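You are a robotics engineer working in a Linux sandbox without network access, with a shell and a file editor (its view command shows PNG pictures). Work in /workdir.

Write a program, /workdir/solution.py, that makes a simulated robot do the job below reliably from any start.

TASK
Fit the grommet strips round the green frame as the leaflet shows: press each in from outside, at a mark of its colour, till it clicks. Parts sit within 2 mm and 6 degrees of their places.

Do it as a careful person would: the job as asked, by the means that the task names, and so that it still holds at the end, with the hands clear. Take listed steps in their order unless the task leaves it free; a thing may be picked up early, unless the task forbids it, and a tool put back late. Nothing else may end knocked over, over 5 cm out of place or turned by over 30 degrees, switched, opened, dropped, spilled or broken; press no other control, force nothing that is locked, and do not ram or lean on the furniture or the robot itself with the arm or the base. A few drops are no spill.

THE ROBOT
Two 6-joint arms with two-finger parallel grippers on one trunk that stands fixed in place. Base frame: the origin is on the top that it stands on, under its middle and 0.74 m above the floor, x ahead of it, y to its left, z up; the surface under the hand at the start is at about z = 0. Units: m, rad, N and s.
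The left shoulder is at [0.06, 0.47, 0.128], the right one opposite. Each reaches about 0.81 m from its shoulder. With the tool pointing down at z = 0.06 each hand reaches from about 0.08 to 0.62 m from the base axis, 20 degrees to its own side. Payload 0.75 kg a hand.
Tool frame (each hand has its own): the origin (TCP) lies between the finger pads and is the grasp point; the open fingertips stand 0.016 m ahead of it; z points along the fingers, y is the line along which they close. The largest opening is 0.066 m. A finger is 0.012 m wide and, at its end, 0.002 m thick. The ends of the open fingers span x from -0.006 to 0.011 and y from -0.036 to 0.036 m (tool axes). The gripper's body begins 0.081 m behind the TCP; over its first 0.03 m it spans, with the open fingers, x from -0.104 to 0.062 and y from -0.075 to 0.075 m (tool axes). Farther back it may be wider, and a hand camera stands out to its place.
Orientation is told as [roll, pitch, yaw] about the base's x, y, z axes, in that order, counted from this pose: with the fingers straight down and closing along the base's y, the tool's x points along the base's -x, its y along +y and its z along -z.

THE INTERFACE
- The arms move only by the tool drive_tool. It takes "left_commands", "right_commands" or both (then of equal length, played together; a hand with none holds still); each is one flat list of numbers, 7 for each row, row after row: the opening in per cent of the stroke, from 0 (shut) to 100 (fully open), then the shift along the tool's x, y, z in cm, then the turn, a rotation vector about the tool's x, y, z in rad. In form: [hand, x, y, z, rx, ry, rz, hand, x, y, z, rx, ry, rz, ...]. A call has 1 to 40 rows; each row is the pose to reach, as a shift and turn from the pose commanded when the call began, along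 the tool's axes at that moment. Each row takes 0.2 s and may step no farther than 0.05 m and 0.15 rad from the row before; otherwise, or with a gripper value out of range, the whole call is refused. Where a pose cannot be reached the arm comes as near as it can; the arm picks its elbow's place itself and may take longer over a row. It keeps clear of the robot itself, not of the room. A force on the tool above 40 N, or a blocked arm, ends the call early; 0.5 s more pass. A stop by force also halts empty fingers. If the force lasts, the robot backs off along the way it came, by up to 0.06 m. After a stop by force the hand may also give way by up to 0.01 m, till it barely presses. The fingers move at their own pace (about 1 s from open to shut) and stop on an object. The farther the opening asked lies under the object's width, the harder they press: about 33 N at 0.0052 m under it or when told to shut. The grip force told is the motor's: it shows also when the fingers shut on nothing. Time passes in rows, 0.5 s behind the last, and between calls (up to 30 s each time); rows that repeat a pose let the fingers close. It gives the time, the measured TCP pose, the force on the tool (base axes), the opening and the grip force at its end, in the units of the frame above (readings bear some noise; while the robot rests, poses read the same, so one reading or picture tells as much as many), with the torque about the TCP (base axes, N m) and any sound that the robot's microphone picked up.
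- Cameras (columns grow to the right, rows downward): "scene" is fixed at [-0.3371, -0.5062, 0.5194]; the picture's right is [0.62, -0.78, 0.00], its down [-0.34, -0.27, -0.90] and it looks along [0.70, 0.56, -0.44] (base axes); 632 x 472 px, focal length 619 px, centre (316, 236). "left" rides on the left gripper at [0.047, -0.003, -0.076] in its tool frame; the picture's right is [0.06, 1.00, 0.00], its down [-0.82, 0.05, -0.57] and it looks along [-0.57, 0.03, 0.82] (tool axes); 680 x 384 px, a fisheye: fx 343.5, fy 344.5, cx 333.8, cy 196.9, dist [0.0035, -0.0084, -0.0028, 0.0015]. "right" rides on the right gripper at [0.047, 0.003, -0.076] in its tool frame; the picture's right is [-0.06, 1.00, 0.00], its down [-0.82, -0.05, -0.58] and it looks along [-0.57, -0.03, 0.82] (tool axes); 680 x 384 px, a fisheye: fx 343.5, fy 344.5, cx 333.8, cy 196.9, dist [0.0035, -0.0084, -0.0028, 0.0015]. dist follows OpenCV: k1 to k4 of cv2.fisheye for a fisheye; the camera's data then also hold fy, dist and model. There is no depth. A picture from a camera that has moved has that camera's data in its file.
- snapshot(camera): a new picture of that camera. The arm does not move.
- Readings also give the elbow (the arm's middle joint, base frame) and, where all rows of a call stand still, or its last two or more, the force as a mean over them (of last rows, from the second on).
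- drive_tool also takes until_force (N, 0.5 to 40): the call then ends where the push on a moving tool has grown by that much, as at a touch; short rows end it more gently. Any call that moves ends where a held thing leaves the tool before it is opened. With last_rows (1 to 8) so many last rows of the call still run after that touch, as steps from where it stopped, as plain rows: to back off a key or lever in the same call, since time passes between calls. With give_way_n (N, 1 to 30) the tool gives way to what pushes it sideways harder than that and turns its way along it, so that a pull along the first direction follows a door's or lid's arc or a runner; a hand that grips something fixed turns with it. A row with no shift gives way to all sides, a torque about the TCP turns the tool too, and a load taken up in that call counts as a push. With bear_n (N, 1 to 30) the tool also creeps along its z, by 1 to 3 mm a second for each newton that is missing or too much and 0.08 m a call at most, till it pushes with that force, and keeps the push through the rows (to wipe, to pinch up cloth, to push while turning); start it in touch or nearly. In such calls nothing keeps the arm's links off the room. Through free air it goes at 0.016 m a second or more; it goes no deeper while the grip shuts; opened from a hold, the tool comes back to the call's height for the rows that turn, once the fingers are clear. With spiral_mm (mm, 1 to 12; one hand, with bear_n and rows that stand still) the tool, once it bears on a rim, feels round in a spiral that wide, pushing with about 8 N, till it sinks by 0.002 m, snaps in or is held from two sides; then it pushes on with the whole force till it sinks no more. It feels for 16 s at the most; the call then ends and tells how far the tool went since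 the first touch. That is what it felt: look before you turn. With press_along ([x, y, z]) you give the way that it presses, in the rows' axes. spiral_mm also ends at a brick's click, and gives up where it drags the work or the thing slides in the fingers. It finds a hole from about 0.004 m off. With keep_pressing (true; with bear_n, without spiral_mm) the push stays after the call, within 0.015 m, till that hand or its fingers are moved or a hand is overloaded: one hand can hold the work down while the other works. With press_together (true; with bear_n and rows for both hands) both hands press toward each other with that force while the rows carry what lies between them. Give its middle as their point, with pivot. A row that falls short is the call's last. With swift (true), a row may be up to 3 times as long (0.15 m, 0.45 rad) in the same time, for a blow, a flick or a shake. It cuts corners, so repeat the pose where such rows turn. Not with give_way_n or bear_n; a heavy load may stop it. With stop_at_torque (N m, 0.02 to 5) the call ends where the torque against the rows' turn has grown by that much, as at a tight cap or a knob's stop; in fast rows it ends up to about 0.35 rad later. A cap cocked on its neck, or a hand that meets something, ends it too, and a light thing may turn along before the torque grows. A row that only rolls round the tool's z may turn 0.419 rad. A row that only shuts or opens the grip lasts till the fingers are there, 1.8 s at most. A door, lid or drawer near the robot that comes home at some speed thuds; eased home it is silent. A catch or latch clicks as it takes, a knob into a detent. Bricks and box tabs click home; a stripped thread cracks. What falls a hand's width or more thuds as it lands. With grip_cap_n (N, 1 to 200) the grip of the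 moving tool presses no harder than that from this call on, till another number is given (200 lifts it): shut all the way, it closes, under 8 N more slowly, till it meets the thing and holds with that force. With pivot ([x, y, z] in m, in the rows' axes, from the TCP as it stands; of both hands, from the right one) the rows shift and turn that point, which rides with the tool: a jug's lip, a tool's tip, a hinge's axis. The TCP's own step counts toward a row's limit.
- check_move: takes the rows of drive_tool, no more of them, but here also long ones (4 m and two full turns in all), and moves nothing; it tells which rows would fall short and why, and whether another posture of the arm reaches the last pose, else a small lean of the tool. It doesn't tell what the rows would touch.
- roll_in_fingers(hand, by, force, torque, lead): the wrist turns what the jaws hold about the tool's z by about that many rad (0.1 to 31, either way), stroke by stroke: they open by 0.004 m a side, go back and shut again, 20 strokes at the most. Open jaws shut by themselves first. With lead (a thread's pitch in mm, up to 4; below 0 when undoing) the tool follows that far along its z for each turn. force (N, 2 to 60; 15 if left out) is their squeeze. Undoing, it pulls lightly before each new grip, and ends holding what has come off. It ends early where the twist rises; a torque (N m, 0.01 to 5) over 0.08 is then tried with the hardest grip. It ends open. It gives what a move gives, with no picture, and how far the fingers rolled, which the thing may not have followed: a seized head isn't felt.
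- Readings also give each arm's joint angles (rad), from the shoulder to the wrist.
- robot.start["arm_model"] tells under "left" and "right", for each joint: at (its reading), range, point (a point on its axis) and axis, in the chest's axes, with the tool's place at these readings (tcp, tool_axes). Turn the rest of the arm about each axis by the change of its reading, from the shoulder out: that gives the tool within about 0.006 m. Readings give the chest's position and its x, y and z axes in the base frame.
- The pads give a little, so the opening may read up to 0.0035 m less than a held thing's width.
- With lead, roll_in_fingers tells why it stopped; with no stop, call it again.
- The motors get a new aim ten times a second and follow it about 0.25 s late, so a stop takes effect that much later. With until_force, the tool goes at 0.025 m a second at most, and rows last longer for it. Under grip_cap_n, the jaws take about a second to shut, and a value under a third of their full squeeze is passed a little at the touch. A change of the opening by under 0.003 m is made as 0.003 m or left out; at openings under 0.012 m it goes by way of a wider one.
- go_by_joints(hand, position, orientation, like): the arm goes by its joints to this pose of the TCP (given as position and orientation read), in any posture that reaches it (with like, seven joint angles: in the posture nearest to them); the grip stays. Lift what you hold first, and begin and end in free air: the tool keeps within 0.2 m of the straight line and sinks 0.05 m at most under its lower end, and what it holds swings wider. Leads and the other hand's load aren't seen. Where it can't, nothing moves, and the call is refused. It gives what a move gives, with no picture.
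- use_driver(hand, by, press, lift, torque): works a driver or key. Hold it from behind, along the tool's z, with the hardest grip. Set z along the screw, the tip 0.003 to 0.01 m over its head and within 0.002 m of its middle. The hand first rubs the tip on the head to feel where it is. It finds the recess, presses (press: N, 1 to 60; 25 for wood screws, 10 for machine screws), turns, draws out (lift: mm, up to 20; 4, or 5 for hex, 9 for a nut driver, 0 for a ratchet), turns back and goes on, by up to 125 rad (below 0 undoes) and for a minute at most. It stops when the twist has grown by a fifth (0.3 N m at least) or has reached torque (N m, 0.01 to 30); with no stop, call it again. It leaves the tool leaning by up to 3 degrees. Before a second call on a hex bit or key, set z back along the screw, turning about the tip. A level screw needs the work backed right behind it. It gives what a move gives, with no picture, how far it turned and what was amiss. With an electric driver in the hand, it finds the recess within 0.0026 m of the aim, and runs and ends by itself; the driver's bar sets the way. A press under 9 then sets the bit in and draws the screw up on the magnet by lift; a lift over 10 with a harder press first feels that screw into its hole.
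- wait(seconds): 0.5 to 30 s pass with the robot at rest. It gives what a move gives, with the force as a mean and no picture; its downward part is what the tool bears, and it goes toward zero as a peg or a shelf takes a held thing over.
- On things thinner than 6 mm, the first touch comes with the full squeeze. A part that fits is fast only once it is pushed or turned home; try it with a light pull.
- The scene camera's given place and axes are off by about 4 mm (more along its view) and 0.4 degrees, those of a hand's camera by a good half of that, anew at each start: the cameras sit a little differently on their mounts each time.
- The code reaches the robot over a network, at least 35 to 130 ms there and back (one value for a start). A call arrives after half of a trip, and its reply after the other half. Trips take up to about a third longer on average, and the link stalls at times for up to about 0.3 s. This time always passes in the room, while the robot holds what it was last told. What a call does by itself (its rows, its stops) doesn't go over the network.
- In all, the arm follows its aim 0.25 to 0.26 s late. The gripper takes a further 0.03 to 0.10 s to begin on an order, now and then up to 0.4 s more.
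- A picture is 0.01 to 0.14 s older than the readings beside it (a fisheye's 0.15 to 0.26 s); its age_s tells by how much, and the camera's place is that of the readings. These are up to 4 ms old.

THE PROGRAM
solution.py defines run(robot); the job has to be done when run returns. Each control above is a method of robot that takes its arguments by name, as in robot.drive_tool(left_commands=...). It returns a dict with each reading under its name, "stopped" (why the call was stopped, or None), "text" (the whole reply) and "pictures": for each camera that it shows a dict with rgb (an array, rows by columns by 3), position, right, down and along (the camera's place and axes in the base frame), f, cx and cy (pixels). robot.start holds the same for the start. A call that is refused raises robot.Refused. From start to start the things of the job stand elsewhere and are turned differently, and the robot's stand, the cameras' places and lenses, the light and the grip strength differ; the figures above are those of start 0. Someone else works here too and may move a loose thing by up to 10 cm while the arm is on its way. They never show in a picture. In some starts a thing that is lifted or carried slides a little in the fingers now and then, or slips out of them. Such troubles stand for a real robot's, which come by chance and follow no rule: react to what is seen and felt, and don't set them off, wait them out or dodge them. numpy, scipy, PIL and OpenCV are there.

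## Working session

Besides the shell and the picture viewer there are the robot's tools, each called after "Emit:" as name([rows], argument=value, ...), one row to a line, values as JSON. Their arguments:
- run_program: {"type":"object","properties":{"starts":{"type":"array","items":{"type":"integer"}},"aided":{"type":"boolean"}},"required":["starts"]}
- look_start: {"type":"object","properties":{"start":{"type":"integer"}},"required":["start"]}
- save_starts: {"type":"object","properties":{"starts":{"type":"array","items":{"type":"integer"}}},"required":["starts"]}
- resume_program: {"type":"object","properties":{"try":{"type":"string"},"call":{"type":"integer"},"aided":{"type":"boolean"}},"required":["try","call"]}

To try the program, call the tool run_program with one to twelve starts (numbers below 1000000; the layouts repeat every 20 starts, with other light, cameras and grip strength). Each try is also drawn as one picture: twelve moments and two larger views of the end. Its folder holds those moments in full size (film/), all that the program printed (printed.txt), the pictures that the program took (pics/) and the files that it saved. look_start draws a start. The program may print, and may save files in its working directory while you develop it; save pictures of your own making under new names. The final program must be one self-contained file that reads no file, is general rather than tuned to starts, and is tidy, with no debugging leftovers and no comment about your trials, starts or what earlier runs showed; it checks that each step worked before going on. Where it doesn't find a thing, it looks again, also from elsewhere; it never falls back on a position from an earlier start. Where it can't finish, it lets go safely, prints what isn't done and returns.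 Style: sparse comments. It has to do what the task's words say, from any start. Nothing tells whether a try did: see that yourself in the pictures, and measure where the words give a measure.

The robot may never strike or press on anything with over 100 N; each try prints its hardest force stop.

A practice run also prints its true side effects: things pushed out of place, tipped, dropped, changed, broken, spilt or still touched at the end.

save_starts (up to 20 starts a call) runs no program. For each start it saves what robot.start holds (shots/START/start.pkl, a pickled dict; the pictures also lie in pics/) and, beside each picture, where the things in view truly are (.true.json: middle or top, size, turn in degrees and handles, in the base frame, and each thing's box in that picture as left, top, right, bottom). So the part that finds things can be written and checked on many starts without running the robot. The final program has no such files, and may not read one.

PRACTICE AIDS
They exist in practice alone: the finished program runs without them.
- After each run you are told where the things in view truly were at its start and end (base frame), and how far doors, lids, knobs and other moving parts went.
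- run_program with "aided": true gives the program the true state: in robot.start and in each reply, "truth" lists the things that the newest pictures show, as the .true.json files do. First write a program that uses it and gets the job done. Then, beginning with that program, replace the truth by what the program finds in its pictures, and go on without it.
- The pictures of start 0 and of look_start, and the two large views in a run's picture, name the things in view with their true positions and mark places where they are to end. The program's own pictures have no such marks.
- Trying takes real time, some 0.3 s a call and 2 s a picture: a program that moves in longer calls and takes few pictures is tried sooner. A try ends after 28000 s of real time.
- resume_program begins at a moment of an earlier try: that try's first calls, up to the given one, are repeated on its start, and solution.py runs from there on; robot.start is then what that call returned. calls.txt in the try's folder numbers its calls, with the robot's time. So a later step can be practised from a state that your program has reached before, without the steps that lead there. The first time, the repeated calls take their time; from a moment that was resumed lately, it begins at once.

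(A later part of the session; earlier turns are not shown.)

```bash
cd /workdir; cat src/a_geometry.py src/z_debug.py
```

```text
"""Fits the grommet strips round the racket frame. Lengths are in mm, angles in rad."""

import contextlib
import itertools

import cv2
import numpy as np
from scipy import linalg, ndimage

RED, YELLOW, BLACK = 2, 3, 4  # a kind of strip goes by its number of pegs
COLOUR = {RED: "red", YELLOW: "yellow", BLACK: "black"}
# The leaflet's order. A place is counted in holes from the throat, plus on the far side.
PLACES = ([(BLACK, k) for k in (23, 29, 35, -35, -29, -23)]
          + [(YELLOW, k) for k in (17.5, 12.5, -17.5, -12.5)]
          + [(RED, k) for k in (8, 4, -8, -4)])

PITCH = 9.416
FRAME_HEIGHT = 85.0
HALF_LENGTH = {RED: 8.51, YELLOW: 13.33, BLACK: 17.92}
HALF_HEIGHT, THICKNESS, BEND = 5.0, 4.0, 0.0087
PEG_LENGTH, PEG_RADIUS = 9.6, 1.58
UPRIGHT, ON_PEGS, ON_BACK = 0.0, 0.405, -np.pi / 2

STROKE = 66.0
TIP_HALF_WIDTH, FRONT_SLOPE = 4.9, 0.349
X, Y, Z = np.eye(3)


class Trouble(Exception):
    """A step did not work."""


class Missing(Trouble):
    """A strip is nowhere to be seen."""


# ---------------------------------------------------------------- geometry

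def rotation(vector):
    return cv2.Rodrigues(np.asarray(vector, float))[0]


def rotation_vector(R):
    w = np.array([R[2, 1] - R[1, 2], R[0, 2] - R[2, 0], R[1, 0] - R[0, 1]]) / 2
    size = np.linalg.norm(w) + 1e-15
    return w / size * np.arctan2(size, (np.trace(R) - 1) / 2)


def pose(position=(0, 0, 0), R=np.eye(3)):
    T = np.eye(4)
    T[:3, :3], T[:3, 3] = R, position
    return T


def from_vector(v):
    return pose(v[:3], rotation(v[3:]))


def to_vector(T):
    return np.r_[T[:3, 3], rotation_vector(T[:3, :3])]


def inverse(T):
    return pose(-T[:3, :3].T @ T[:3, 3], T[:3, :3].T)


def apply(T, points):
    return points @ T[:3, :3].T + T[:3, 3]


def shifted(T, by):
    return pose(T[:3, 3] + by, T[:3, :3])


def unit(v):
    return v / (np.linalg.norm(v, axis=-1, keepdims=True) + 1e-12)


def orthonormal(columns):
    u, _, v = np.linalg.svd(np.array(columns, float).T)
    return u @ v


def turned(yaw, pitch=0.0, roll=0.0):
    return rotation(Z * yaw) @ rotation(Y * pitch) @ rotation(X * roll)


def downward(yaw, lean=0.0, roll=0.0):
    """Axes of a hand that points down; a lean below zero tips it to its camera's side."""
    return turned(yaw, lean, roll) @ np.diag([-1.0, 1.0, -1.0])


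def angle_about(axis, a, b):
    a, b = a - axis * (a @ axis), b - axis * (b @ axis)
    return np.arctan2(axis @ np.cross(a, b), a @ b)


def wrap(angle):
    return (angle + np.pi) % (2 * np.pi) - np.pi


# ---------------------------------------------------------------- the parts

class Ring:
    """The frame's head, about its middle, y toward the throat; `arc` runs from the throat."""

    half_width, half_height, roundness = 3.295, 4.818, 2.72
    mark_height, mark_half_width = 5.53, 1.77
    mark_arcs = np.array([k * PITCH for _, k in PLACES])
    mark_halves = np.array([{RED: 6.43, YELLOW: 11.22, BLACK: 15.93}[n] for n, _ in PLACES])
    eyelet_arcs = np.array([(k + i - (n - 1) / 2) * PITCH for n, k in PLACES for i in range(n)])
    eyelet_depth = 3.15

    def __init__(self):
        bearing = np.linspace(-np.pi, np.pi, 2001)
        r = self.radius(bearing)
        self.line = np.c_[r * np.sin(bearing), r * np.cos(bearing), 0 * r]
        length = np.r_[0, np.cumsum(np.linalg.norm(np.diff(self.line, axis=0), axis=1))]
        self.arcs = length - length[1000]
        self.tangents = unit(np.gradient(self.line, axis=0))
        self.half_round = self.arcs[-1]

    @staticmethod
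    def radius(bearing):
        terms = (113.351, 7.462, -0.719, -0.127, -0.093)
        return sum(c * np.cos(2 * i * bearing) for i, c in enumerate(terms))

    def at(self, arc):
        """Centre line, tangent and outward normal."""
        centre, tangent = (np.stack([np.interp(arc, self.arcs, c) for c in table.T], -1)
                           for table in (self.line, self.tangents))
        return centre, tangent, np.cross(Z, tangent)

    def outline(self, arc, side, eye):
        centre, _, out = self.at(arc)
        view = centre - eye
        a = -view[:, 2] * side * self.half_width
        b = (view * out).sum(1) * side * self.half_height
        power = self.roundness / (self.roundness - 1)
        norm = (np.abs(a) ** power + np.abs(b) ** power) ** (1 / power)
        a, b = (np.sign(v) * np.abs(v / norm) ** (power - 1) for v in (a, b))
        return centre + a[:, None] * out * self.half_width + np.outer(b, Z) * self.half_height

    def seat(self, k):
        """Pose of a strip that is home at place k."""
        centre, _, out = self.at(k * PITCH)
        out = unit(out)
        return pose(centre + 3.5 * out, np.c_[-out, np.cross(Z, -out), Z])

    def distance(self, points):
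        """From the centre line."""
        x, y, z = points.T
        return np.hypot(np.hypot(x, y) - self.radius(np.arctan2(x, y)), z)


class StripShape:
    """A strip about the middle of its inner face, x along the pegs and y along its length."""

    def __init__(self, kind):
        self.half = HALF_LENGTH[kind]
        self.sag = BEND * self.half ** 2 / 2
        y = (np.arange(kind) - (kind - 1) / 2) * PITCH
        self.roots = np.c_[BEND * y * y / 2, y, 0 * y]
        self.tips = self.roots + X * PEG_LENGTH
        self.sections = np.array([[self.plate(u, v, w) for v in (0, 1) for w in (-1, 1)]
                                  for u in np.linspace(-1, 1, 5)])
        self.corners = np.vstack([self.sections.reshape(-1, 3), self.tips - Z * PEG_RADIUS])
        self.sides = np.array([(self.plate(u, v, w), unit(Y + X * BEND * u * self.half), X * (1 - 2 * v), Z * w)
                               for u in np.linspace(-0.86, 0.86, 5 * kind)
                               for v in (0, 1) for w in (-1, 1)])
        self.ends = np.array([(self.plate(u, v, w), X) for u in (-1, 1)
                              for v in (0.35, 0.65) for w in (-1, 1)]
                             + [(self.plate(u, v, w), Z) for u in (-1, 1)
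                                for v in (0, 1) for w in (-0.6, -0.2, 0.2, 0.6)])

    def plate(self, along, back, up):
        y = along * self.half
        return np.array([BEND * y * y / 2 - back * THICKNESS, y, up * HALF_HEIGHT])

    def on_peg(self, points):
        return points[:, 0] > self.sag + 0.2

    def peg_rims(self, eye, angles):
        """Points and tangents on the outline of the pegs' round ends."""
        centre = self.tips - X * PEG_RADIUS
        view = unit(centre - eye)
        across = unit(np.cross(view, X))[:, None]
        ahead = np.cross(across, view[:, None])
        sin, cos = np.sin(angles)[None, :, None], np.cos(angles)[None, :, None]
        return centre[:, None] + PEG_RADIUS * (across * sin + ahead * cos), across * cos - ahead * sin

    def pieces(self, eye):
        """Point sets whose convex hulls make up the strip as seen from the eye."""
        rims = self.peg_rims(eye, np.linspace(-np.pi, np.pi, 12, endpoint=False))[0]
        shanks = rims[:, [3, 9]] - X * (PEG_LENGTH - PEG_RADIUS)
        return (np.concatenate([self.sections[:-1], self.sections[1:]], 1),
                np.concatenate([rims, shanks], 1))

    def edges(self, eye, with_ends):
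        """Points and tangents of all edges that may lie on the outline."""
        rims, tangents = self.peg_rims(eye, np.array([-np.pi / 2, np.pi / 2, -0.8, -0.3, 0.3, 0.8]))
        shanks = (rims[:, :2, None] - np.outer(np.linspace(0.4, 7.2, 7), X)).reshape(-1, 3)
        # A face that is seen at a grazing angle mirrors the table, so its edges mislead.
        facing = np.einsum("ij,ikj->ik", unit(eye - self.sides[:, 0]), self.sides[:, 2:])
        plate = self.sides[(np.abs(facing - 0.13) > 0.13).all(1), :2]
        plate = np.vstack([plate, self.ends]) if with_ends else plate
        return (np.vstack([plate[:, 0], rims[:, 2:].reshape(-1, 3), shanks]),
                np.vstack([plate[:, 1], tangents[:, 2:].reshape(-1, 3), np.tile(X, (len(shanks), 1))]))


RING = Ring()
SHAPE = {kind: StripShape(kind) for kind in COLOUR}




# ======== debug hooks (not part of the final file)
import pickle, time, traceback, functools, copy
np.set_printoptions(precision=2, suppress=True, linewidth=200)
LOG = []; TRACE = []; NCALL = [0]; CLOCK = [0.0]; DEPTH = [0]; STATES = {}
def deg(v): return np.r_[v[:3], np.degrees(v[3:])]
def T_(*a): TRACE.append('%4d %6.1f %s' % (NCALL[0], CLOCK[0], ' ' * DEPTH[0] + ' '.join(('%.2f' % x if isinstance(x, float) else str(x)) for x in a)))
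class Proxy:
    def __init__(s, r): s.r = r; s.start = r.start; s.Refused = r.Refused
    def __getattr__(s, name):
        def call(**kw):
            o = getattr(s.r, name)(**kw); NCALL[0] += 1; CLOCK[0] = o.get('t', CLOCK[0])
            e = {k: v for k, v in o.items() if k != 'pictures'}
            e['pictures'] = {c: {k: v for k, v in p.items() if k != 'rgb'} for c, p in (o.get('pictures') or {}).items()}
            LOG.append(('call', NCALL[0], name, kw, e))
            if o.get('truth'):
                tr = o['truth']; TRUE['last'] = tr['things'] if isinstance(tr, dict) and 'things' in tr else tr if isinstance(tr, list) else [t for v in tr.values() for t in (v['things'] if isinstance(v, dict) else v)]
                for t in TRUE['last']:
                    if t['name'] == 'frame jig': TRUE['jig'] = t
            for l in o['text'].split('\n'):
                if 'out of reach' in l or l.startswith(('heard', 'stopped')) or 'short' in l: T_('!!', l[:230])
            return o
        return call
def hook(cls, name, before=None, after=None):
    f = getattr(cls, name)
    @functools.wraps(f)
    def g(*a, **k):
        if before: before(*a, **k)
        DEPTH[0] += 1
        try: r = f(*a, **k)
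        except Trouble as t:
            if not hasattr(t, 'told'): t.told = 1; T_('TROUBLE', name, str(t)[:150])
            raise
        finally: DEPTH[0] -= 1
        if after: after(r, *a, **k)
        return r
    setattr(cls, name, g)
FITS = []
hook(Fit, '__init__', after=lambda r, s, p, g, prior, *a: (setattr(s, 'm2', s.change @ np.linalg.solve(prior, s.change)), FITS.append(s), FITS.__delitem__(slice(0, -9))))
def after_frame(r, s, arm, pic, camera, insist):
    f = FITS[-1] if FITS and FITS[-1] is not getattr(s, '_f', None) else None
    if f is None: return
    if r or insist: T_('frame', arm.side[0], r, deg(f.change), f.support, f.share, 'm2 %.0f' % f.m2)
    LOG.append(('frame', NCALL[0], arm.side, r, f.pose, f.information, arm.last_looked, arm.tip_in_camera, s.belief.state.copy(), f.support, f.share, s._pre))
def before_frame(s, arm, pic, camera, insist):
    s._f = FITS[-1] if FITS else None
    view = lambda st: inverse(camera(st)) @ s.belief.frame(st); sl = s.belief.slope(view) if insist else None
    s._pre = (view(s.belief.state), sl if sl is None else sl @ s.belief.covariance @ sl.T, list(s.entered), arm.load and (arm.load.kind, arm.held), arm.width())
hook(Job, 'see_frame', before=before_frame, after=after_frame)
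hook(Job, 'spot_again', after=lambda r, s, arm, st: (T_('spot', r is not None and deg(to_vector(inverse(st.pose) @ r)), FITS[-1].share), LOG.append(('spot', NCALL[0], arm.side, st.kind, st.pose, r, arm.tip() @ inverse(arm.tip_in_camera), arm.tip_in_camera))))
def after_held(r, s, arm, pic):
    G = inverse(arm.held); T_('held', G[:3, 3], 'lean', float(lean_of(arm.held)), 'lead', float(finger_lead(arm.held, arm.load.kind)), 'd', deg(to_vector(inverse(s._h) @ arm.held)), FITS[-1].support, FITS[-1].share)
    LOG.append(('held', NCALL[0], arm.side, arm.load.kind, arm.tip_in_camera @ s._h, arm.tip_in_camera @ arm.held, arm.tip_in_camera))
hook(Job, 'see_held', before=lambda s, arm, pic: setattr(s, '_h', arm.held), after=after_held)
AVG = [0]; _avg = np.average
def average(*a, **k): AVG[0] = _avg(*a, **k); return AVG[0]
np.average = average
hook(Job, 'kept_its_place', after=lambda r, s, arm: (T_('KEPT', r, float(AVG[0]), true_rel(arm, K_[0])), LOG.append(('kept', NCALL[0], arm.side, arm.load.kind, arm.tip_in_camera @ arm.held, None, arm.tip_in_camera))))
hook(Arm, 'travel', after=lambda r, s, g, *a: T_('travel', s.side[0], (s.tip() - g)[:3, 3], 'droop', s.droop * 1e3))
def desc(st): a = attitude(both_ways_up(st.pose)[0]); return '%s%s %.0f/%.0f:%.2f' % (COLOUR[st.kind][0], np.round(st.pose[:3, 3]).astype(int), *np.degrees(a), st.rank)
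def after_strips(r, s, pic, cam, kinds, near=None):
    T_('strips', len(r), *[desc(x) for x in r]); LOG.append(('strips', NCALL[0], cam, kinds, near, [(x.kind, x.pose) for x in r]))
hook(Job, 'see_strips', after=after_strips)
hook(Approach, 'come', after=lambda r, s, g: (T_('come', (s.arm.tip() - g)[:3, 3] @ np.c_[s.way, np.cross(Z, s.way), Z] if abs(s.way[2]) < .5 else (s.arm.tip() - g)[:3, 3], 'trim', np.round(s.trim * 1000).astype(int)),
     LOG.append(('come', NCALL[0], s.arm.side, s.arm.chain.inverse(s.arm.aim), s.arm.joints(), s.sides, s.run, s.arm.chain.moments(s.arm.joints()), s.passes))))
hook(Approach, 'advance', after=lambda r, s, g: T_('advance', (s.arm.tip() - g)[:3, 3] @ np.c_[s.way, np.cross(Z, s.way), Z] if abs(s.way[2]) < .5 else (s.arm.tip() - g)[:3, 3], 'F', np.array(s.arm.reply[s.arm.side + '_force'])))
hook(Arm, 'grip', after=lambda r, s, o: T_('grip', s.side[0], float(o), '->', float(s.width())))
hook(Approach, 'land', after=lambda r, s, g: T_('landed', apply(inverse(g), s.arm.tip()[:3, 3])))
hook(Job, 'plan_grip', after=lambda r, s, st, w: T_('plan_grip', desc(st), r and (r[0].side, round(float(r[2]), 2))))
hook(Job, 'ways_to_insert', after=lambda r, s, kind, k: T_('ways', [(a.side[0], l) for a, l in r[:4]]))
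hook(Job, 'plan_relay', after=lambda r, s, a, w: T_('relay', r[1][:2, 3], float(np.degrees(attitude(r[1])[0]))))
hook(Job, 'plan_pinch', after=lambda r, s, kind, k: T_('pinch', r[0].side, r[1][:, 2], float(r[2])))
for n in ('pick', 'put_down', 'press_home', 'clear_hands', 'rescue', 'search_round', 'survey', 'learn_arm', 'find_frame'):
    hook(Job, n, before=functools.partial(lambda n, *a: T_(n.upper()), n))
K_ = [None]; TRUE = {}
def true_rel(arm, k):
    if 'jig' not in TRUE: return ''
    j = TRUE['jig']; F = pose([*(np.array(j['centre'][:2]) * 1000), 85], turned(np.radians(j['yaw'] + 90))) @ pose([0, -210.5, 0]); S = F @ RING.seat(k)
    c = [(apply(inverse(S), np.array(t['centre']) * 1000), t) for t in TRUE['last'] if 'grommet' in t['name']]
    if not c: return ''
    p, t = min(c, key=lambda c: np.linalg.norm(c[0]))
    return 'TRUE %s yaw %.0f tilt %s' % (np.round(p - [3.0, 0, 0], 1), (t['yaw'] + 90 - np.degrees(angle_about(Z, X, S[:3, 0])) + 90) % 180 - 90, t['tilt'])
def rel(s, arm, cam):
    if not arm.load and K_[0] is not None and 'jig' in TRUE: T_('STRIP', true_rel(arm, K_[0]))
    if arm.load and K_[0] is not None:
        E = inverse(s.seat(K_[0])) @ cam @ arm.tip_in_camera @ arm.held
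        if abs(E[2, 3]) < 8 and abs(E[0, 3]) < 30:
            tips = apply(E, SHAPE[arm.load.kind].tips).mean(0) - SHAPE[arm.load.kind].tips.mean(0)
            T_('REL tips', tips, deg(to_vector(E))[3:], true_rel(arm, K_[0])); LOG.append(('rel', NCALL[0], arm.side, arm.load.kind, K_[0], tips, E))
hook(Job, 'look', after=lambda r, s, arm, *a: rel(s, arm, r[1]))
hook(Job, 'insert', before=lambda s, arm, k: (T_('INSERT', arm.side, k), K_.__setitem__(0, k)), after=lambda *a: K_.__setitem__(0, None))
JOB = [None]
hook(Job, 'press_home', before=lambda s, kind, k: K_.__setitem__(0, k))
hook(Job, 'fetch', before=lambda s, kind, k: K_.__setitem__(0, None))
hook(Job, 'push_in', after=lambda r, s, a, h: T_('PUSH gap', float(r), 'lead', float(finger_lead(a.arm.held, a.arm.load.kind)), 'lean', float(lean_of(a.arm.held))))
hook(Job, 'plan_rescue', after=lambda r, s, st: T_('plan_rescue', desc(st), r[0].side, r[1][:3, 2], float(r[2])))
def look_after_push(r, s, g):
    if abs(s.way[2]) < .5 and s.arm.load and CHECK_PUSH:
        job = JOB[0]; keep = job.belief.state.copy(), job.belief.covariance.copy(), s.arm.held, s.arm.last_looked
        job.belief.loosen_frame(.4); see = job.see_held; job.see_held = lambda *a: None
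        try: job.look(s.arm)
        except Trouble: pass
        del job.see_held; job.belief.state, job.belief.covariance, s.arm.held, s.arm.last_looked = keep
hook(Approach, 'press', after=lambda r, s, g, f, rise=0: T_('press', f, rise, 'x', float((inverse(JOB[0].seat(K_[0])) @ s.arm.tip() @ s.arm.held)[0, 3]), (s.arm.tip() - g)[:3, 3] @ np.c_[np.cross(Z, s.way), Z], 'F', np.array(s.arm.reply[s.arm.side + '_force'])))
hook(Approach, 'advance', after=look_after_push)
hook(Approach, 'press', after=lambda r, s, g, *a: look_after_push(r, s, g))
def save_state(s, kind, k):
    T_('=====', COLOUR[kind], k, 'frame', s.belief.state[34:] * [1, 1, 57.3]); DEPTH[0] = 0
hook(Job, 'fit_strip', before=save_state, after=lambda r, s, kind, k: T_('DONE' if r else 'FAILED', k))
hook(Job, '__init__', after=lambda r, s, robot: JOB.__setitem__(0, s))
_run = run
def run(robot):
    t0 = time.time(); c0 = time.process_time()
    try: _run(Proxy(robot))
    except BaseException: print(traceback.format_exc()[-900:])
    finally:
        st = dict(robot.start); st['pictures'] = {c: {k: v for k, v in p.items() if k != 'rgb'} for c, p in st['pictures'].items()}
        pickle.dump((st, LOG), open('log.pkl', 'wb')); open('trace.txt', 'w').write('\n'.join(TRACE) + '\n')
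        print('calls', NCALL[0], 'sim', CLOCK[0], 'real %.0f cpu %.0f' % (time.time() - t0, time.process_time() - c0), 'done', sum(' DONE' in l for l in TRACE), 'troubles', sum('TROUBLE' in l for l in TRACE))
CHECK_PUSH = False
```

```bash
cd /workdir; ls runs/039_start34 | head -20; awk '$1>=612 && $1<=680' runs/039_start34/trace.txt | cut -c1-170 | grep -v "^ *[0-9]* *[0-9.]* *come" | head -90
```

```text
calls.txt
film
film.png
log.pkl
pics
printed.txt
solution.py
trace.txt
 612 1315.0    travel l [-0.96  0.94 -3.52] droop [-0.04 -0.48]
 614 1317.7    spot [ 3.21  1.46  0.03 -0.39 -0.26  0.22] 0.51
 616 1322.4      advance [-0.45  0.45 -0.55] F [ 0.7 -0.5  2.6]
 616 1322.4    landed [0.52 0.46 0.47]
 617 1324.4    grip l 0.00 -> 16.00
 619 1325.8     held [-7.32 -0.05 -4.23] lean -0.15 lead -0.05 d [ 0.47  0.02 -0.46  0.05 -0.43 -0.19] 177.00 1.00
 619 1325.8  INSERT left 4
 620 1333.8   travel l [ 1.1  -1.13  0.26] droop [-0.13 -0.29]
 621 1333.8    held [-7.35 -0.05 -4.23] lean -0.15 lead -0.15 d [ 0.07  0.01 -0.07 -0.27  0.51 -0.15] 177.00 1.00
 621 1333.8    frame l True [ 0.47 -0.15 -0.19  0.01 -0.09  0.01] 60.00 0.94 m2 0
 625 1339.8    held [-7.2  -0.03 -4.42] lean -0.15 lead 0.03 d [-0.15 -0.02  0.19  0.15  0.03  0.15] 177.00 1.00
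 625 1339.8    frame l True [ 0.18 -0.37  0.61 -0.07 -0.06  0.01] 38.00 0.88 m2 1
 625 1339.8   REL tips [-13.63   0.21  -1.11] [0.1  0.25 0.29] 
 627 1342.3    held [-6.87 -0.01 -4.92] lean -0.13 lead 0.65 d [-0.46 -0.02  0.68 -0.23 -1.56 -0.24] 177.00 1.00
 627 1342.3    frame l True [-0.33 -0.34  0.06  0.   -0.02 -0.12] 21.00 0.88 m2 0
 627 1342.3   REL tips [-12.79   0.03   1.8 ] [-0.1  -1.26  0.03] 
 629 1345.5    held [-7.19 -0.02 -4.41] lean -0.15 lead 0.08 d [ 0.42  0.02 -0.68  0.2   1.34  0.24] 177.00 1.00
 629 1345.5    frame l True [-0.17  0.1  -0.11  0.01 -0.02 -0.14] 35.00 0.95 m2 0
 629 1345.5   REL tips [-13.07   2.48  -1.55] [ 0.08 -0.17  0.33] 
 631 1348.0    held [-7.09 -0.01 -4.64] lean -0.13 lead 0.36 d [-0.2  -0.02  0.38 -0.06 -1.18 -0.11] 177.00 1.00
 631 1348.0    frame l True [ 0.36 -0.03  0.07 -0.   -0.01  0.12] 20.00 0.80 m2 0
 631 1348.0   REL tips [-12.53  -0.68   2.14] [ 0.16 -1.3   0.25] 
 632 1350.0     advance [-5.39 -0.02  0.59] F [-7.5  8.6 -0.4]
 633 1351.4     press 0 0 x -11.30 [0.09 0.69] F [-2.5  2.9  1.6]
 633 1351.4   PUSH gap 11.39 lead 0.36 lean -0.13
 636 1356.3    held [-7.02 -0.02 -4.71] lean -0.14 lead 0.39 d [-0.03  0.01  0.02 -0.    0.42  0.02] 168.00 0.95
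 636 1356.3    frame l True [ 0.1   0.48 -0.12  0.03 -0.    0.04] 20.00 0.83 m2 1
 636 1356.3   REL tips [-12.28   0.24  -0.18] [ 0.06 -1.09  0.45] 
 637 1357.6     advance [-5.5   1.07 -0.9 ] F [-4.2  6.4 -0.3]
 638 1359.0     press 0 0 x -11.40 [ 1.08 -0.8 ] F [0.3 0.3 0.1]
 638 1359.0   PUSH gap 11.50 lead 0.39 lean -0.14
 641 1363.5    held [-7.01  0.01 -4.7 ] lean -0.13 lead 0.43 d [-0.03 -0.03  0.02  0.16 -0.26  0.04] 177.00 1.00
 641 1363.5    frame l True [-0.11  0.    0.15 -0.01 -0.01 -0.  ] 19.00 0.90 m2 0
 641 1363.5   REL tips [-12.27   0.63   0.7 ] [ 0.31 -1.14  0.26] 
 642 1364.8     advance [-4.74  0.23 -0.33] F [-6.3  6.8  0.5]
 643 1366.1     press 0 0 x -10.69 [ 0.33 -0.24] F [-1.3  2.1  1.3]
 643 1366.1   PUSH gap 10.74 lead 0.43 lean -0.13
 646 1371.1    held [-7.36 -0.07 -4.23] lean -0.14 lead -0.06 d [ 0.38  0.07 -0.53 -0.18  0.42 -0.15] 174.00 0.98
 646 1371.1    frame l True [-0.28  0.08  0.08 -0.   -0.   -0.06] 22.00 0.85 m2 0
 646 1371.1   REL tips [-12.18  -0.32  -0.77] [-0.08 -0.93  0.24] 
 647 1372.3     advance [-5.37  1.28 -0.28] F [-4.8  5.4 -0.5]
 648 1373.7     press 0 0 x -11.28 [ 1.28 -0.28] F [-3.2  2.9 -0.4]
 648 1373.7   PUSH gap 11.37 lead -0.06 lean -0.14
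 651 1378.7    held [-7.14 -0.04 -4.54] lean -0.13 lead 0.29 d [-0.27 -0.03  0.38 -0.21 -0.59 -0.09] 177.00 1.00
 651 1378.7    frame l True [ 0.27  0.22 -0.05  0.01 -0.02 -0.02] 21.00 0.91 m2 0
 651 1378.7   REL tips [-11.46  -0.94   2.23] [-0.26 -1.45  0.42] 
 653 1381.1    held [-6.93  0.01 -4.83] lean -0.13 lead 0.57 d [-0.22 -0.04  0.3   0.1  -0.08  0.12] 177.00 1.00
 653 1381.1    frame l True [-0.17  0.08 -0.01  0.01  0.01 -0.02] 18.00 0.82 m2 0
 653 1381.1   REL tips [-13.14   0.44   1.91] [-0.15 -1.42  0.42] 
 654 1382.4     advance [-4.97  0.96 -0.24] F [-8.3  8.3  0.1]
 655 1383.8     press 0 0 x -10.98 [ 1.04 -0.34] F [-0.1  1.9  3.1]
 655 1383.8   PUSH gap 10.97 lead 0.57 lean -0.13
 658 1388.7    held [-6.96  0.07 -4.8 ] lean -0.13 lead 0.54 d [ 0.03 -0.03 -0.02  0.2  -0.1   0.38] 165.00 0.93
 658 1388.7    frame l True [ 0.8  -0.4   0.    0.    0.    0.27] 18.00 0.72 m2 0
 658 1388.7   REL tips [-11.54  -0.22  -0.8 ] [ 0.22 -1.18  0.52] 
 659 1390.7     advance [-5.62  0.91  0.37] F [-5.7  7.7 -1.1]
 660 1392.1     press 0 0 x -11.55 [1.06 0.39] F [-4.2  2.8  0.2]
 660 1392.1   PUSH gap 11.62 lead 0.54 lean -0.13
 663 1397.0    held [-7.08 -0.02 -4.6 ] lean -0.13 lead 0.33 d [ 0.15  0.05 -0.25 -0.11  0.43 -0.31] 168.00 0.95
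 663 1397.0    frame l True [-0.36  0.27 -0.04  0.02  0.01 -0.05] 19.00 1.00 m2 0
 663 1397.0   REL tips [-13.17   1.43   0.86] [ 0.04 -1.32  0.17] 
 665 1399.5    held [-7.21  0.02 -4.43] lean -0.14 lead 0.14 d [ 0.15 -0.02 -0.21  0.21  0.32  0.21] 171.00 0.97
 665 1399.5    frame l True [ 0.02 -0.06  0.06 -0.01 -0.01  0.01] 17.00 0.89 m2 0
 665 1399.5   REL tips [-12.79   1.48   0.14] [ 0.28 -0.9   0.34] 
 666 1400.8     advance [-4.92  0.28 -0.17] F [-6.5  6.2 -0.4]
 667 1402.2     press 0 0 x -10.91 [ 0.27 -0.17] F [-4.3  3.2  0.9]
 667 1402.2   PUSH gap 10.92 lead 0.14 lean -0.14
 670 1407.1    held [-6.9   0.06 -4.83] lean -0.13 lead 0.59 d [-0.36 -0.03  0.48 -0.08 -0.61  0.02] 165.00 0.93
 670 1407.1    frame l True [-0.01  0.03  0.07 -0.   -0.01 -0.14] 19.00 0.76 m2 0
 670 1407.1   REL tips [-12.59  -0.78   0.19] [ 0.25 -1.6   0.46] 
 671 1409.0     advance [-5.46  1.25 -2.08] F [-5.5  7.1  0.8]
 672 1410.4     press 0 0 x -11.34 [ 1.36 -2.08] F [0.4 1.2 0.9]
 672 1410.4   PUSH gap 11.46 lead 0.59 lean -0.13
 673 1412.8   TROUBLE insert the pegs did not find their holes
 673 1412.8  ways [('l', -0.15), ('l', -0.25), ('l', -0.05), ('l', 0.05)]
 673 1412.8  CLEAR_HANDS
 675 1415.8   grip l 0.00 -> 16.00
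 675 1415.8   PUT_DOWN
 675 1415.8    relay [182. -34.] 0.00
 676 1423.7    travel l [-0.13  2.64 -4.38] droop [-0.29 -0.73]
 677 1423.7     held [-7.38 -0.07 -4.05] lean -0.15 lead -0.16 d [ 0.56  0.1  -0.92  0.03  1.04 -0.15] 165.00 0.93
 679 1428.5     advance [0.87 0.64 1.42] F [-0.8  4.2  6. ]
 680 1430.7    grip l 31.02 -> 30.90
```

```bash
cd /workdir; cat src/b_vision.py
```

```text
# ---------------------------------------------------------------- pictures

def greenness(rgb):
    return (rgb[..., 1] - np.maximum(rgb[..., 0], rgb[..., 2])) / (rgb.mean(-1) + 20)


def redness(rgb):
    return (rgb[..., 0] - 1.25 * rgb[..., 1]) / (rgb.mean(-1) + 15)


def yellowness(rgb):
    return 1.6 * (0.62 * np.minimum(rgb[..., 0], rgb[..., 1]) - rgb[..., 2]) / (rgb.mean(-1) + 15)


def darkness(rgb):
    return -0.8 * np.log(np.maximum(rgb[..., :2].max(-1), 0) + 15)


def blackness(rgb):
    return darkness(rgb) - 0.8 * np.ptp(rgb, axis=-1) / (np.maximum(rgb.mean(-1), 0) + 15)


TINT = {RED: redness, YELLOW: yellowness, BLACK: blackness}
SURE, DOUBTFUL = 0.6, 0.42  # likenesses of a strip


class Picture:
    def __init__(self, data):
        self.rgb = np.asarray(data["rgb"], np.float32)
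        self.size = np.array(self.rgb.shape[1::-1])
        self.focal = np.array([data["f"], data["fy"]])
        self.centre = np.array([data["cx"], data["cy"]])
        self.lens = np.r_[np.asarray(data["dist"])[::-1], 1.0]
        self.read_pose = pose(np.asarray(data["position"]) * 1000,
                              orthonormal([data["right"], data["down"], data["along"]]))
        self.fingers = np.zeros(self.rgb.shape[:2], np.uint8)

    def mask_fingers(self, T, opening):
        front, back = finger_outline(opening, np.linspace(90, 0, 10), np.linspace(0, 40, 5))
        for side, border in ((1, self.size[0]), (-1, 0)):
            uv = self.project(T, np.vstack([front, back]) * [1, side, 1])
            outline = np.vstack([uv, [border, uv[-1, 1]], [border, self.size[1]]])
            cv2.fillPoly(self.fingers, [np.round(outline).astype(np.int32)], 1)
        self.fingers = cv2.dilate(self.fingers, np.ones((5, 5)))

    def project(self, T, points):
        P = apply(T, points)
        radius = np.hypot(P[..., 0], P[..., 1]) + 1e-9
        angle = np.minimum(np.arctan2(radius, P[..., 2]), 1.4)
        scale = angle * np.polyval(self.lens, angle ** 2) / radius
        return P[..., :2] * scale[..., None] * self.focal + self.centre

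    def ray(self, uv):
        flat = (uv - self.centre) / self.focal
        angle = seen = np.linalg.norm(flat, axis=-1, keepdims=True) + 1e-9
        for _ in range(5):
            angle = seen / np.polyval(self.lens, angle ** 2)
        return np.concatenate([flat * np.sin(angle) / seen, np.cos(angle)], -1)

    def shows(self, uv, margin=6):
        return ((uv > margin) & (uv < self.size - 1 - margin)).all(-1)

    def lookup(self, image, uv):
        u, v = np.moveaxis(np.clip(np.round(uv), 0, self.size - 1).astype(int), -1, 0)
        return image[v, u]

    def normals(self, T, points, tangents):
        uv = self.project(T, points)
        along = unit(self.project(T, points + 0.1 * tangents) - uv)
        return uv, np.c_[-along[:, 1], along[:, 0]]

    def edges(self, uv, normal, reach, tint, step):
        """Where the tint falls off along each normal, to a fraction of a pixel (nan: nowhere)."""
        if not len(uv):
            return np.zeros(0)
        offsets = np.arange(-reach - 3, reach + 3.01, 0.5)
        line = uv[:, None] + offsets[:, None] * normal[:, None]
        aside = 0.6 * normal[:, None, ::-1] * [-1, 1]
        profile = sum(cv2.remap(self.rgb, (line + k * aside).astype(np.float32), None, cv2.INTER_CUBIC,
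                                borderMode=cv2.BORDER_REPLICATE) for k in (-1, 0, 1)) / 3
        level = tint(profile)
        fall = (level[:, :-6] - level[:, 6:])[:, 3:-3]
        at = fall.argmax(1) + 6
        window = profile[np.arange(len(uv))[:, None], at[:, None] + np.arange(-5, 6)]
        inner, outer = window[:, :2].mean(1), window[:, -2:].mean(1)
        # Only the part of the change that shading cannot make counts, unless one side is black.
        axis = outer - inner * ((outer * inner).sum(1) / ((inner ** 2).sum(1) + 1))[:, None]
        black = (outer.max(1) < 0.45 * inner.max(1)) | (tint in (darkness, blackness))
        axis[black] = (outer - inner)[black]
        mix = ((window - inner[:, None]) * axis[:, None]).sum(-1)
        mix = np.clip(mix / (((outer - inner) * axis).sum(1)[:, None] + 1e-6), -0.2, 1.2)
        found = offsets[at] + 2 - (mix[:, 1:-2] + mix[:, 2:-1]).sum(1) / 4
        return np.where((fall.max(1) > step) & (np.linalg.norm(axis, axis=1) > 10), found, np.nan)

    def spots(self, T, points, tangents, reach, hidden, weight):
        """Two rows of a fit for each small dark spot on a long surface: along it and across it."""
        uv, across = self.normals(T, points, tangents)
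        along = across[:, ::-1] * [1, -1]
        found = np.full((len(uv), 2), np.nan)
        for i, point in enumerate(points):
            size = 2.6 * self.focal[0] / np.linalg.norm(apply(T, point))
            b, a = np.meshgrid(*(np.arange(-int(2 * r), int(2 * r) + 1) / 2
                                 for r in (reach + 4, reach + 2.5 * size)), indexing="ij")
            pixels = (uv[i] + a[..., None] * along[i] + b[..., None] * across[i]).astype(np.float32)
            patch = cv2.remap(self.rgb, pixels, None, cv2.INTER_CUBIC, borderMode=cv2.BORDER_REPLICATE)
            patch = cv2.GaussianBlur(patch.max(-1), (0, 0), 1.2) + 10
            depth = 1 - patch / cv2.morphologyEx(patch, cv2.MORPH_CLOSE, np.ones((1, int(4 * size) | 1)))
            depth *= self.lookup(hidden, pixels) == 0
            peak = np.argmax(depth * (np.maximum(np.abs(a), np.abs(b)) <= reach))
            labels = ndimage.label(depth > 0.5 * depth.flat[peak])[0]
            mass = (depth - 0.5 * depth.flat[peak]) * (labels == labels.flat[peak])
            if depth.flat[peak] > 0.25 and np.ptp(b[mass > 0]) < 1.3 * size:
                found[i] = np.array([(mass * a).sum(), (mass * b).sum()]) / mass.sum()
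        return (np.tile(points, (2, 1)), np.tile(uv, (2, 1)), np.vstack([along, across]),
                found.T.ravel(), np.repeat([2 * weight, weight], len(uv)))

    def draw_strip(self, canvas, T, kind, corner=0, zoom=1, plate=1):
        plates, pegs = SHAPE[kind].pieces(inverse(T)[:3, 3])
        for group, value in ((plates, plate), (pegs, 1)):
            for piece in (self.project(T, group) - corner + 0.5) * zoom - 0.5:
                cv2.fillConvexPoly(canvas, cv2.convexHull((piece * 16).astype(np.int32)), value, 8, 4)
        return canvas


class Fit:
    """A model's pose in a picture, drawn to the edges found and held by a prior covariance.

    `measure(T, reach)` gives model points, their pixels, normals, edge offsets and weights.
    """

    def __init__(self, picture, guess, prior, measure, reaches, start=np.zeros(6)):
        self.change, stiffness = start.copy(), np.linalg.inv(prior)
        for reach in reaches:
            points, uv, normal, offset, weight = measure(guess @ from_vector(self.change), reach)
            expected, seen = weight.sum(), np.isfinite(offset)
            points, normal, weight = points[seen], normal[seen], weight[seen]
            target = (uv[seen] * normal).sum(1) + offset[seen]

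            def miss(change):
                return (picture.project(guess @ from_vector(change), points) * normal).sum(1) - target

            error = miss(self.change)
            slope = np.array([(miss(self.change + d) - error) / d.sum()
                              for d in np.diag([0.02] * 3 + [2e-4] * 3)]).T
            step = np.zeros(6)
            for scale in np.geomspace(reach, reach / 5, 8):
                trust = weight / (1 + ((error + slope @ step) / scale) ** 2)
                self.information = slope.T @ (slope * trust[:, None])
                step = -np.linalg.solve(self.information + stiffness,
                                        slope.T @ (trust * error) + stiffness @ self.change)
            self.change = self.change + step
        self.pose = guess @ from_vector(self.change)
        self.support = weight[np.abs(error + slope @ step) < 0.9].sum()
        self.share = self.support / max(expected, 1)
        self.surprise = self.change @ stiffness @ self.change


def spread(*sigmas):
    return np.diag(np.square(sigmas))


def finger_outline(opening, front, back):
    """Points at these heights on a finger's two edges, about the point midway between the fingertips."""
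    return (np.c_[-TIP_HALF_WIDTH - np.tan(FRONT_SLOPE) * front, opening / 2 + 0.1 * front, -front],
            np.c_[TIP_HALF_WIDTH + 0.21 * back, opening / 2 + 2 + 0.4 * back, -back])


def finger_edges(picture, T, reach):
    height = np.linspace(2, 22, 12)
    end = np.outer(np.linspace(-3.6, 3.6, 8), X) + Y * STROKE / 2
    points = np.vstack([end, *finger_outline(STROKE, height, height)])
    tangents = np.repeat([[-1, 0, 0], [-np.tan(FRONT_SLOPE), 0.1, -1], [-0.21, -0.4, 1]], [8, 12, 12], 0)
    points, tangents = np.vstack([points, points * [1, -1, 1]]), np.vstack([tangents, tangents * [-1, 1, -1]])
    uv, normal = picture.normals(T, points, tangents)
    return points, uv, normal, picture.edges(uv, normal, reach, darkness, 0.35), np.full(len(uv), 2.0)


# ---------------------------------------------------------------- seeing the frame

def search_frame(picture, camera):
    """The frame's rough pose from its outline in a view from above, or None."""
    cell = 3.0
    grid = np.mgrid[-40:720:cell, -420:620:cell].transpose(1, 2, 0)
    uv = picture.project(inverse(camera), np.dstack([grid, np.full(grid.shape[:2], FRAME_HEIGHT)]))
    green = (picture.lookup(greenness(picture.rgb), uv) > 0.11) & picture.shows(uv, 1)
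    green = green.astype(np.float32)
    line = np.vstack([RING.line[::10], np.outer(np.arange(122, 210, 3.0), Y)])
    best = (0.0, None)
    for yaw in np.arange(-np.pi, np.pi, 0.087):
        template = np.zeros((151, 151), np.float32)
        template[tuple(np.round((line @ turned(yaw).T)[:, :2] / cell + 75).astype(int).T)] = 1
        template = cv2.GaussianBlur(template, (0, 0), 1.8) - cv2.GaussianBlur(template, (0, 0), 6)
        _, score, _, (j, i) = cv2.minMaxLoc(cv2.filter2D(green, -1, template, borderType=cv2.BORDER_CONSTANT))
        best = max(best, (score, pose([*grid[i, j], FRAME_HEIGHT], turned(yaw))), key=lambda b: b[0])
    return best[1] if best[0] > 25 else None


def pull_to_green(picture, guess, prior):
    """A change of the frame's pose that lays its centre line on the green pixels."""
    green = ndimage.binary_closing(greenness(picture.rgb) > 0.11, iterations=2)
    gap = ndimage.distance_transform_edt(~green) - ndimage.distance_transform_edt(green)
    gap = cv2.GaussianBlur(gap.astype(np.float32), (0, 0), 1.5)
    line = np.vstack([RING.line[::8], np.outer(np.arange(130, 195, 3.0), Y)])
    change, stiffness = np.zeros(6), np.linalg.inv(prior)
    for scale in np.geomspace(20, 2, 18):
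        T = guess @ from_vector(change)
        uv = picture.project(T, line)
        points = line[picture.shows(uv) & (picture.lookup(picture.fingers, uv) == 0)]
        depth = 2.5 * picture.focal[0] / np.linalg.norm(apply(T, points), axis=1)

        def miss(x):
            u, v = picture.project(guess @ from_vector(x), points).T
            return np.maximum(ndimage.map_coordinates(gap, [v, u], order=1, mode="nearest") + depth, 0)

        error = miss(change)
        slope = np.array([(miss(change + d) - miss(change - d)) / (2 * d.sum())
                          for d in np.diag([0.2] * 3 + [0.002] * 3)]).T
        trust = 0.1 / (1 + (error / scale) ** 2)
        change = change - np.linalg.solve(slope.T @ (slope * trust[:, None]) + stiffness,
                                          slope.T @ (trust * error) + stiffness @ change)
    return change


def frame_edges(picture, hidden, T, reach):
    """The head's outline, the ends of its marks and the eyelets under the marks."""
    eye = inverse(T)[:3, 3]
    arc = np.arange(-RING.half_round + 1, RING.half_round, 1.0)
    close = np.linalg.norm(RING.at(arc)[0] - eye, axis=1) < 150
    arc = arc[(np.abs(arc) > 14) & (close | (np.arange(len(arc)) % 2 == 0))]
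    centre, tangent, out = RING.at(arc)
    marked = (np.abs(arc[:, None] - RING.mark_arcs) < RING.mark_halves + 2).any(1)
    holed = np.abs(np.abs(arc) % PITCH - PITCH / 2) < 3
    distance = np.linalg.norm(centre - eye, axis=1)
    gap = 2.5 + 1.3 * picture.focal[0] / distance
    found = []
    for side in (1, -1):
        points = RING.outline(arc, side, eye)
        uv, normal = picture.normals(T, points, tangent)

        def beyond(others):
            return ((uv - picture.project(T, others)) * normal).sum(1)

        normal *= np.sign(beyond(centre))[:, None]
        usable = ~(marked & (beyond(centre + Z * RING.mark_height) < gap + 0.5))
        usable &= ~(holed & (np.minimum(beyond(centre + 4 * out), beyond(centre - 5 * out)) < gap))
        # A wall that is seen at a grazing angle mirrors the table.
        grazing = np.abs(side * (unit(eye - centre) * out).sum(1) - 0.19) < 0.17
        usable &= (picture.lookup(hidden, uv + 2 * normal) == 0) & ~(grazing & (distance < 150))
        found.append((points, uv, normal, usable, reach, 1.0))
    for end, across in itertools.product((1, -1), (0.0, 0.8)):
        centre, tangent, out = RING.at(RING.mark_arcs + end * RING.mark_halves)
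        points = centre + Z * RING.mark_height + across * out
        uv = picture.project(T, points)
        normal = unit(picture.project(T, points - end * 0.3 * tangent) - uv)
        view = unit(eye - points)
        usable = (view[:, 2] > 0.45) & (np.linalg.norm(points - eye, axis=1) < 260)
        found.append((points, uv, normal, usable, 2 * reach, 3.0))
    parts = []
    for points, uv, normal, usable, span, weight in found:
        usable &= picture.shows(uv) & (picture.lookup(hidden, uv) == 0)
        points, uv, normal = points[usable], uv[usable], normal[usable]
        offset = picture.edges(uv, normal, span, greenness, 0.07)
        parts.append((points, uv, normal, offset, np.full(len(uv), weight)))
    centre, tangent, out = RING.at(RING.eyelet_arcs)
    points = centre + RING.eyelet_depth * out
    uv = picture.project(T, points)
    usable = ((np.linalg.norm(points - eye, axis=1) < 165) & ((unit(eye - points) * out).sum(1) > 0.25)
              & picture.shows(uv, 20) & (picture.lookup(cv2.dilate(hidden, np.ones((9, 9))), uv) == 0))
    parts.append(picture.spots(T, points[usable], tangent[usable], 2 * reach, hidden, 3.0))
    return [np.concatenate(column) for column in zip(*parts)]


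def frame_fit(picture, hidden, guess, prior, thorough):
    """The frame's pose in the picture, or None; if thorough, it is also sought a little aside."""
    def fit(start, reaches=(5, 3, 2)):
        return Fit(picture, guess, prior, lambda T, reach: frame_edges(picture, hidden, T, reach), reaches, start)

    def merit(fit):
        return fit.support * fit.share ** 2 * (fit.surprise < 40)

    best = fit(np.zeros(6))
    if best.share < 0.85 and np.trace(prior[:3, :3]) > 9:
        best = max(best, fit(pull_to_green(picture, guess, prior), (7, 5, 3, 2, 2)), key=merit)
    if best.share < 0.85 and thorough:
        starts = [np.r_[x, y, 0, 0, 0, 0] for x, y in itertools.product((-6, -3, 0, 3, 6), repeat=2)]
        best = max([best] + [fit(start, (5, 3, 2, 2)) for start in starts], key=merit)
    return best if best.share > min(0.7, 0.5 + best.surprise / 30) and best.support > 9 and best.surprise < 40 else None


# ---------------------------------------------------------------- seeing strips

class StripView:
    """A strip of one kind in a picture: held, or resting and with `up` known in the camera's axes."""

    def __init__(self, picture, kind, up=None):
        self.picture, self.kind, self.shape = picture, kind, SHAPE[kind]
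        self.up, self.held = up, up is None

    def plate(self, T):
        """How much the plate counts; a black one shines where it stands upright under the camera."""
        shines = self.kind == BLACK and not self.held and min(-unit(T[:3, 3]) @ self.up + 0.08, T[:3, 2] @ self.up) > 0.98
        return 0.5 if shines else 1.0

    def silhouette(self, T, margin, zoom):
        uv = self.picture.project(T, self.shape.corners)
        corner = np.floor(uv.min(0)) - margin
        canvas = np.zeros((uv.max(0) + margin - corner).astype(int)[::-1] * zoom, np.float32)
        return self.picture.draw_strip(canvas, T, self.kind, corner, zoom, self.plate(T)), corner

    def edges(self, T, reach):
        picture, eye = self.picture, inverse(T)[:3, 3]
        points, tangents = self.shape.edges(eye, not self.held)
        uv, normal = picture.normals(T, points, tangents)
        mask, corner = self.silhouette(T, 8, 4)

        def covered(pixels):
            u, v = np.clip((pixels - corner + 0.5) * 4, 0, np.array(mask.shape[::-1]) - 1).astype(int).T
            return mask[v, u] > 0

        normal[covered(uv + 0.8 * normal)] *= -1
        aside = normal[:, ::-1] * [-1, 1]
        usable = (picture.shows(uv) & covered(uv - 2.5 * normal) & ~covered(uv + 0.8 * normal)
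                  & ~covered(uv + 3 * normal + aside) & ~covered(uv + 3 * normal - aside))
        points, uv, normal = points[usable], uv[usable], normal[usable]
        weight = np.where(self.shape.on_peg(points), 3.0, 3 * self.plate(T) ** 2)
        rows = points, uv, normal, picture.edges(uv, normal, reach, TINT[self.kind], 0.16), weight
        dots = self.shape.roots - X * THICKNESS
        if not self.held or unit(eye - dots[0])[0] > -0.4:
            return rows
        spots = picture.spots(T, dots, np.tile(Y, (self.kind, 1)), reach, np.zeros_like(picture.fingers),
                              3.0 if self.kind == BLACK else 12.0)
        return [np.concatenate(column) for column in zip(rows, spots)]

    def fit(self, guess, prior):
        return Fit(self.picture, guess, prior, self.edges, (4, 3, 2, 2))

    def match(self, level, blur, T, search):
        """Slides the silhouette over the tint image; gives the likeness and the shifted pose."""
        mask, corner = self.silhouette(T, 6, 3)
        template = cv2.resize(mask, None, fx=1 / 3, fy=1 / 3, interpolation=cv2.INTER_AREA)
        template -= cv2.GaussianBlur(template, (0, 0), blur, borderType=cv2.BORDER_CONSTANT)
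        if self.held:
            trim = 7 + int(0.08 * template.shape[1])
            template, corner = template[:, trim:-trim], corner + [trim, 0]
        size = np.array(template.shape[::-1]) + 2 * search
        region = cv2.getRectSubPix(level, tuple(map(int, size)), tuple(corner - search + (size - 1) / 2))
        _, score, _, at = cv2.minMaxLoc(cv2.matchTemplate(region, template, cv2.TM_CCOEFF_NORMED))
        uv = self.picture.project(T, np.zeros(3)) + at - search
        return score, pose(self.picture.ray(uv) * np.linalg.norm(T[:3, 3]), T[:3, :3])

    def search(self, seeds, reach, prior):
        """Fits the most promising of the seed poses; gives each fit with its likeness."""
        level, seen = TINT[self.kind](self.picture.rgb), np.float32(self.picture.fingers == 0)
        blur = (3.5 if self.kind == BLACK else 9.0) * self.picture.focal[0] / np.linalg.norm(seeds[0][:3, 3])
        shading = cv2.GaussianBlur(level * seen, (0, 0), blur) / (cv2.GaussianBlur(seen, (0, 0), blur) + 1e-6)
        level = (level - shading) * seen
        matches = sorted((self.match(level, blur, T, reach) for T in seeds), key=lambda match: -match[0])
        fits = [self.fit(T, prior(T)) for _, T in matches[:5]]
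        return [(self.match(level, blur, fit.pose, 1)[0], fit) for fit in fits]


def strip_blobs(picture, camera, kind):
    """Places near the table where the picture shows a patch of this strip's colour and size."""
    level = cv2.GaussianBlur({**TINT, BLACK: darkness}[kind](picture.rgb), (0, 0), 0.8)
    width = int(20 * picture.focal[0] / camera[2, 3]) | 1
    raised = cv2.morphologyEx(level, cv2.MORPH_TOPHAT, np.ones((width, width)))
    if kind == RED:
        mask = level > 0.42
    elif kind == YELLOW:
        mask = (raised > 0.24) & (level > 0.1) & (picture.fingers == 0)
    else:
        mask = (raised > 0.45) & (np.abs(redness(picture.rgb)) < 0.45) & (picture.fingers == 0)
    _, _, stats, centres = cv2.connectedComponentsWithStats(mask.astype(np.uint8))
    places = []
    for (_, _, w, h, area), uv in zip(stats[1:], centres[1:]):
        ray = camera[:3, :3] @ picture.ray(uv)
        if ray[2] > -0.55 or not picture.shows(uv, 10):
            continue
        distance = (10 - camera[2, 3]) / ray[2]
        pixel = distance / picture.focal[0]
        if 28 * kind < area * pixel ** 2 < 170 * kind and max(w, h) * pixel < 2 * HALF_LENGTH[kind] + 16:
            places.append(camera[:3, 3] + distance * ray)
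    return places


def resting_strip(picture, camera, kind, place, headings, search):
    """Pose and likeness of a strip that lies near this place in one of the ways that it can lie."""
    def prior(T):
        up = (camera @ T)[2, :3]
        return linalg.block_diag(16 * np.eye(3) - 7 * np.outer(up, up), 0.015 ** 2 * np.eye(3) + 0.01 * np.outer(up, up))

    seeds = [inverse(camera) @ pose(place, turned(heading, pitch))
             for pitch in (UPRIGHT, ON_PEGS, ON_BACK) for heading in headings]
    score, fit = max(StripView(picture, kind, camera[2, :3]).search(seeds, search, prior),
                     key=lambda r: r[0] + 0.35 * r[1].share - 0.06 * abs((camera @ r[1].pose)[2, 0]))
    strip = camera @ fit.pose
    return strip, min(score, 0.25 + fit.share) * (-8 < strip[2, 3] < 28)
```

```bash
cd /workdir; cat dev/t58.py; cat dev/t60.py; cat dev/load.py; ls runs/039_start34/pics | sed -n '1,3p'
```

```text
from load import *
ims=[]
for a in sys.argv[1:]:
    name,n=a.split(':'); n=int(n); r=Run(name); e=r.of('frame',n)[0]; guess,prior,entered,load_,w=e[11]; tip=e[7]; p=r.pic(n); p.mask_fingers(tip,w); hidden=np.zeros_like(p.fingers)
    for kind,k in entered: p.draw_strip(hidden,guess@RING.seat(k)@pose(-X),kind)
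    if load_: p.draw_strip(hidden,tip@load_[1],load_[0])
    hidden=cv2.dilate(hidden,np.ones((7,7)))|p.fingers
    f=Fit(p,guess,prior,lambda T,reach:frame_edges(p,hidden,T,reach),(5,3,2)); T=f.pose; m=frame_edges(p,hidden,T,3)
    eye=inverse(T)[:3,3]; j=np.linalg.norm(m[0]-eye,axis=1).argmin(); u=np.median(m[1][np.linalg.norm(m[0]-eye,axis=1)<140],0).astype(int)
    P=m[0][j]; print(a,f.share,'angle',np.degrees(np.arctan2((eye-P)@unit(P*[1,1,0]),(eye-P)[2])))
    ims.append(dots(p,T,m,8,(u[0]-85,u[1]-22,u[0]+85,u[1]+22),.6))
montage(ims,1)
import sys; sys.path.insert(0,'/workdir/dev')
from load import *
from PIL import Image
r=Run(sys.argv[1])
ims=[r.rgb(int(n)) for n in sys.argv[2:]]
Image.fromarray(np.vstack(ims).astype(np.uint8)).save('/workdir/tmp/m.png')
import sys,glob,pickle,json,time
sys.path.insert(0,'/workdir/dev')
for f in sorted(glob.glob('/workdir/src/[a-y]_*.py')): exec(compile(open(f).read(),f,'exec'))
from view import montage,plot
np.set_printoptions(precision=2,suppress=True,linewidth=200)
def deg(v): return np.r_[v[:3],np.degrees(v[3:])]
def start(s): return pickle.load(open(f'/workdir/shots/{s}/start.pkl','rb'))
def toolpose(r,side): 
    a=r[side+'_orientation']; return pose(np.array(r[side+'_position'])*1000,downward(a[2],a[1],a[0]))
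def dots(pic,T,meas,z=2,box=None,gam=1):
    pts,uv,n,o,w=meas; im=cv2.resize((255*(pic.rgb/255)**gam).astype(np.uint8),None,fx=z,fy=z,interpolation=cv2.INTER_CUBIC)
    P=lambda u:tuple(((u+.5)*z*16-8).astype(int))
    for a,b,c in zip(uv,n,o):
        if np.isfinite(c): cv2.circle(im,P(a+b*c),14,(0,0,255),-1,cv2.LINE_AA,4)
        cv2.circle(im,P(a),12,(255,0,255) if not abs(c)<.9 else (0,255,255),-1,cv2.LINE_AA,4)
    return im if box is None else im[box[1]*z:box[3]*z,box[0]*z:box[2]*z]
from PIL import Image
class Run:
    def __init__(s,name):
        s.dir=glob.glob(f'/workdir/runs/{name}*')[0]; s.start,s.log=pickle.load(open(s.dir+'/log.pkl','rb'))
        s.files=[f for f in sorted(glob.glob(s.dir+'/pics/*.png'),key=lambda f:int(f.split('/')[-1].split('_')[0])) if not f.split('/')[-1].startswith('000_')]
        s.snaps=[e for e in s.log if e[0]=='call' and e[2]=='snapshot']; s.file={e[1]:f for e,f in zip(s.snaps,s.files)}; s.call={e[1]:e for e in s.log if e[0]=='call'}
    def rgb(s,n): return np.array(Image.open(s.file[n]).convert('RGB'))
    def pic(s,n):
        d=dict(list(s.call[n][4]['pictures'].values())[0]); d['rgb']=s.rgb(n); return Picture(d)
    def of(s,kind,n=None): return [e for e in s.log if e[0]==kind and (n is None or e[1]==n)]
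def aims(r,side):
    """commanded and measured joints after each drive call"""
    ch=Chain(r.start,side); aim=toolpose(r.start,side); out={}
    for n,e in sorted(r.call.items()):
        if e[2]=='drive_tool' and side+'_commands' in e[3]:
            row=np.array(e[3][side+'_commands'][-7:]); aim=aim@from_vector(np.r_[row[1:4]*10,row[4:]])
            if e[4]['stopped']: aim=toolpose(e[4],side)
            out[n]=(ch.inverse(aim),ch.inverse(toolpose(e[4],side)),np.array(e[4][side+'_force']))
    return ch,out
000_left.json
000_left.png
000_right.json
```

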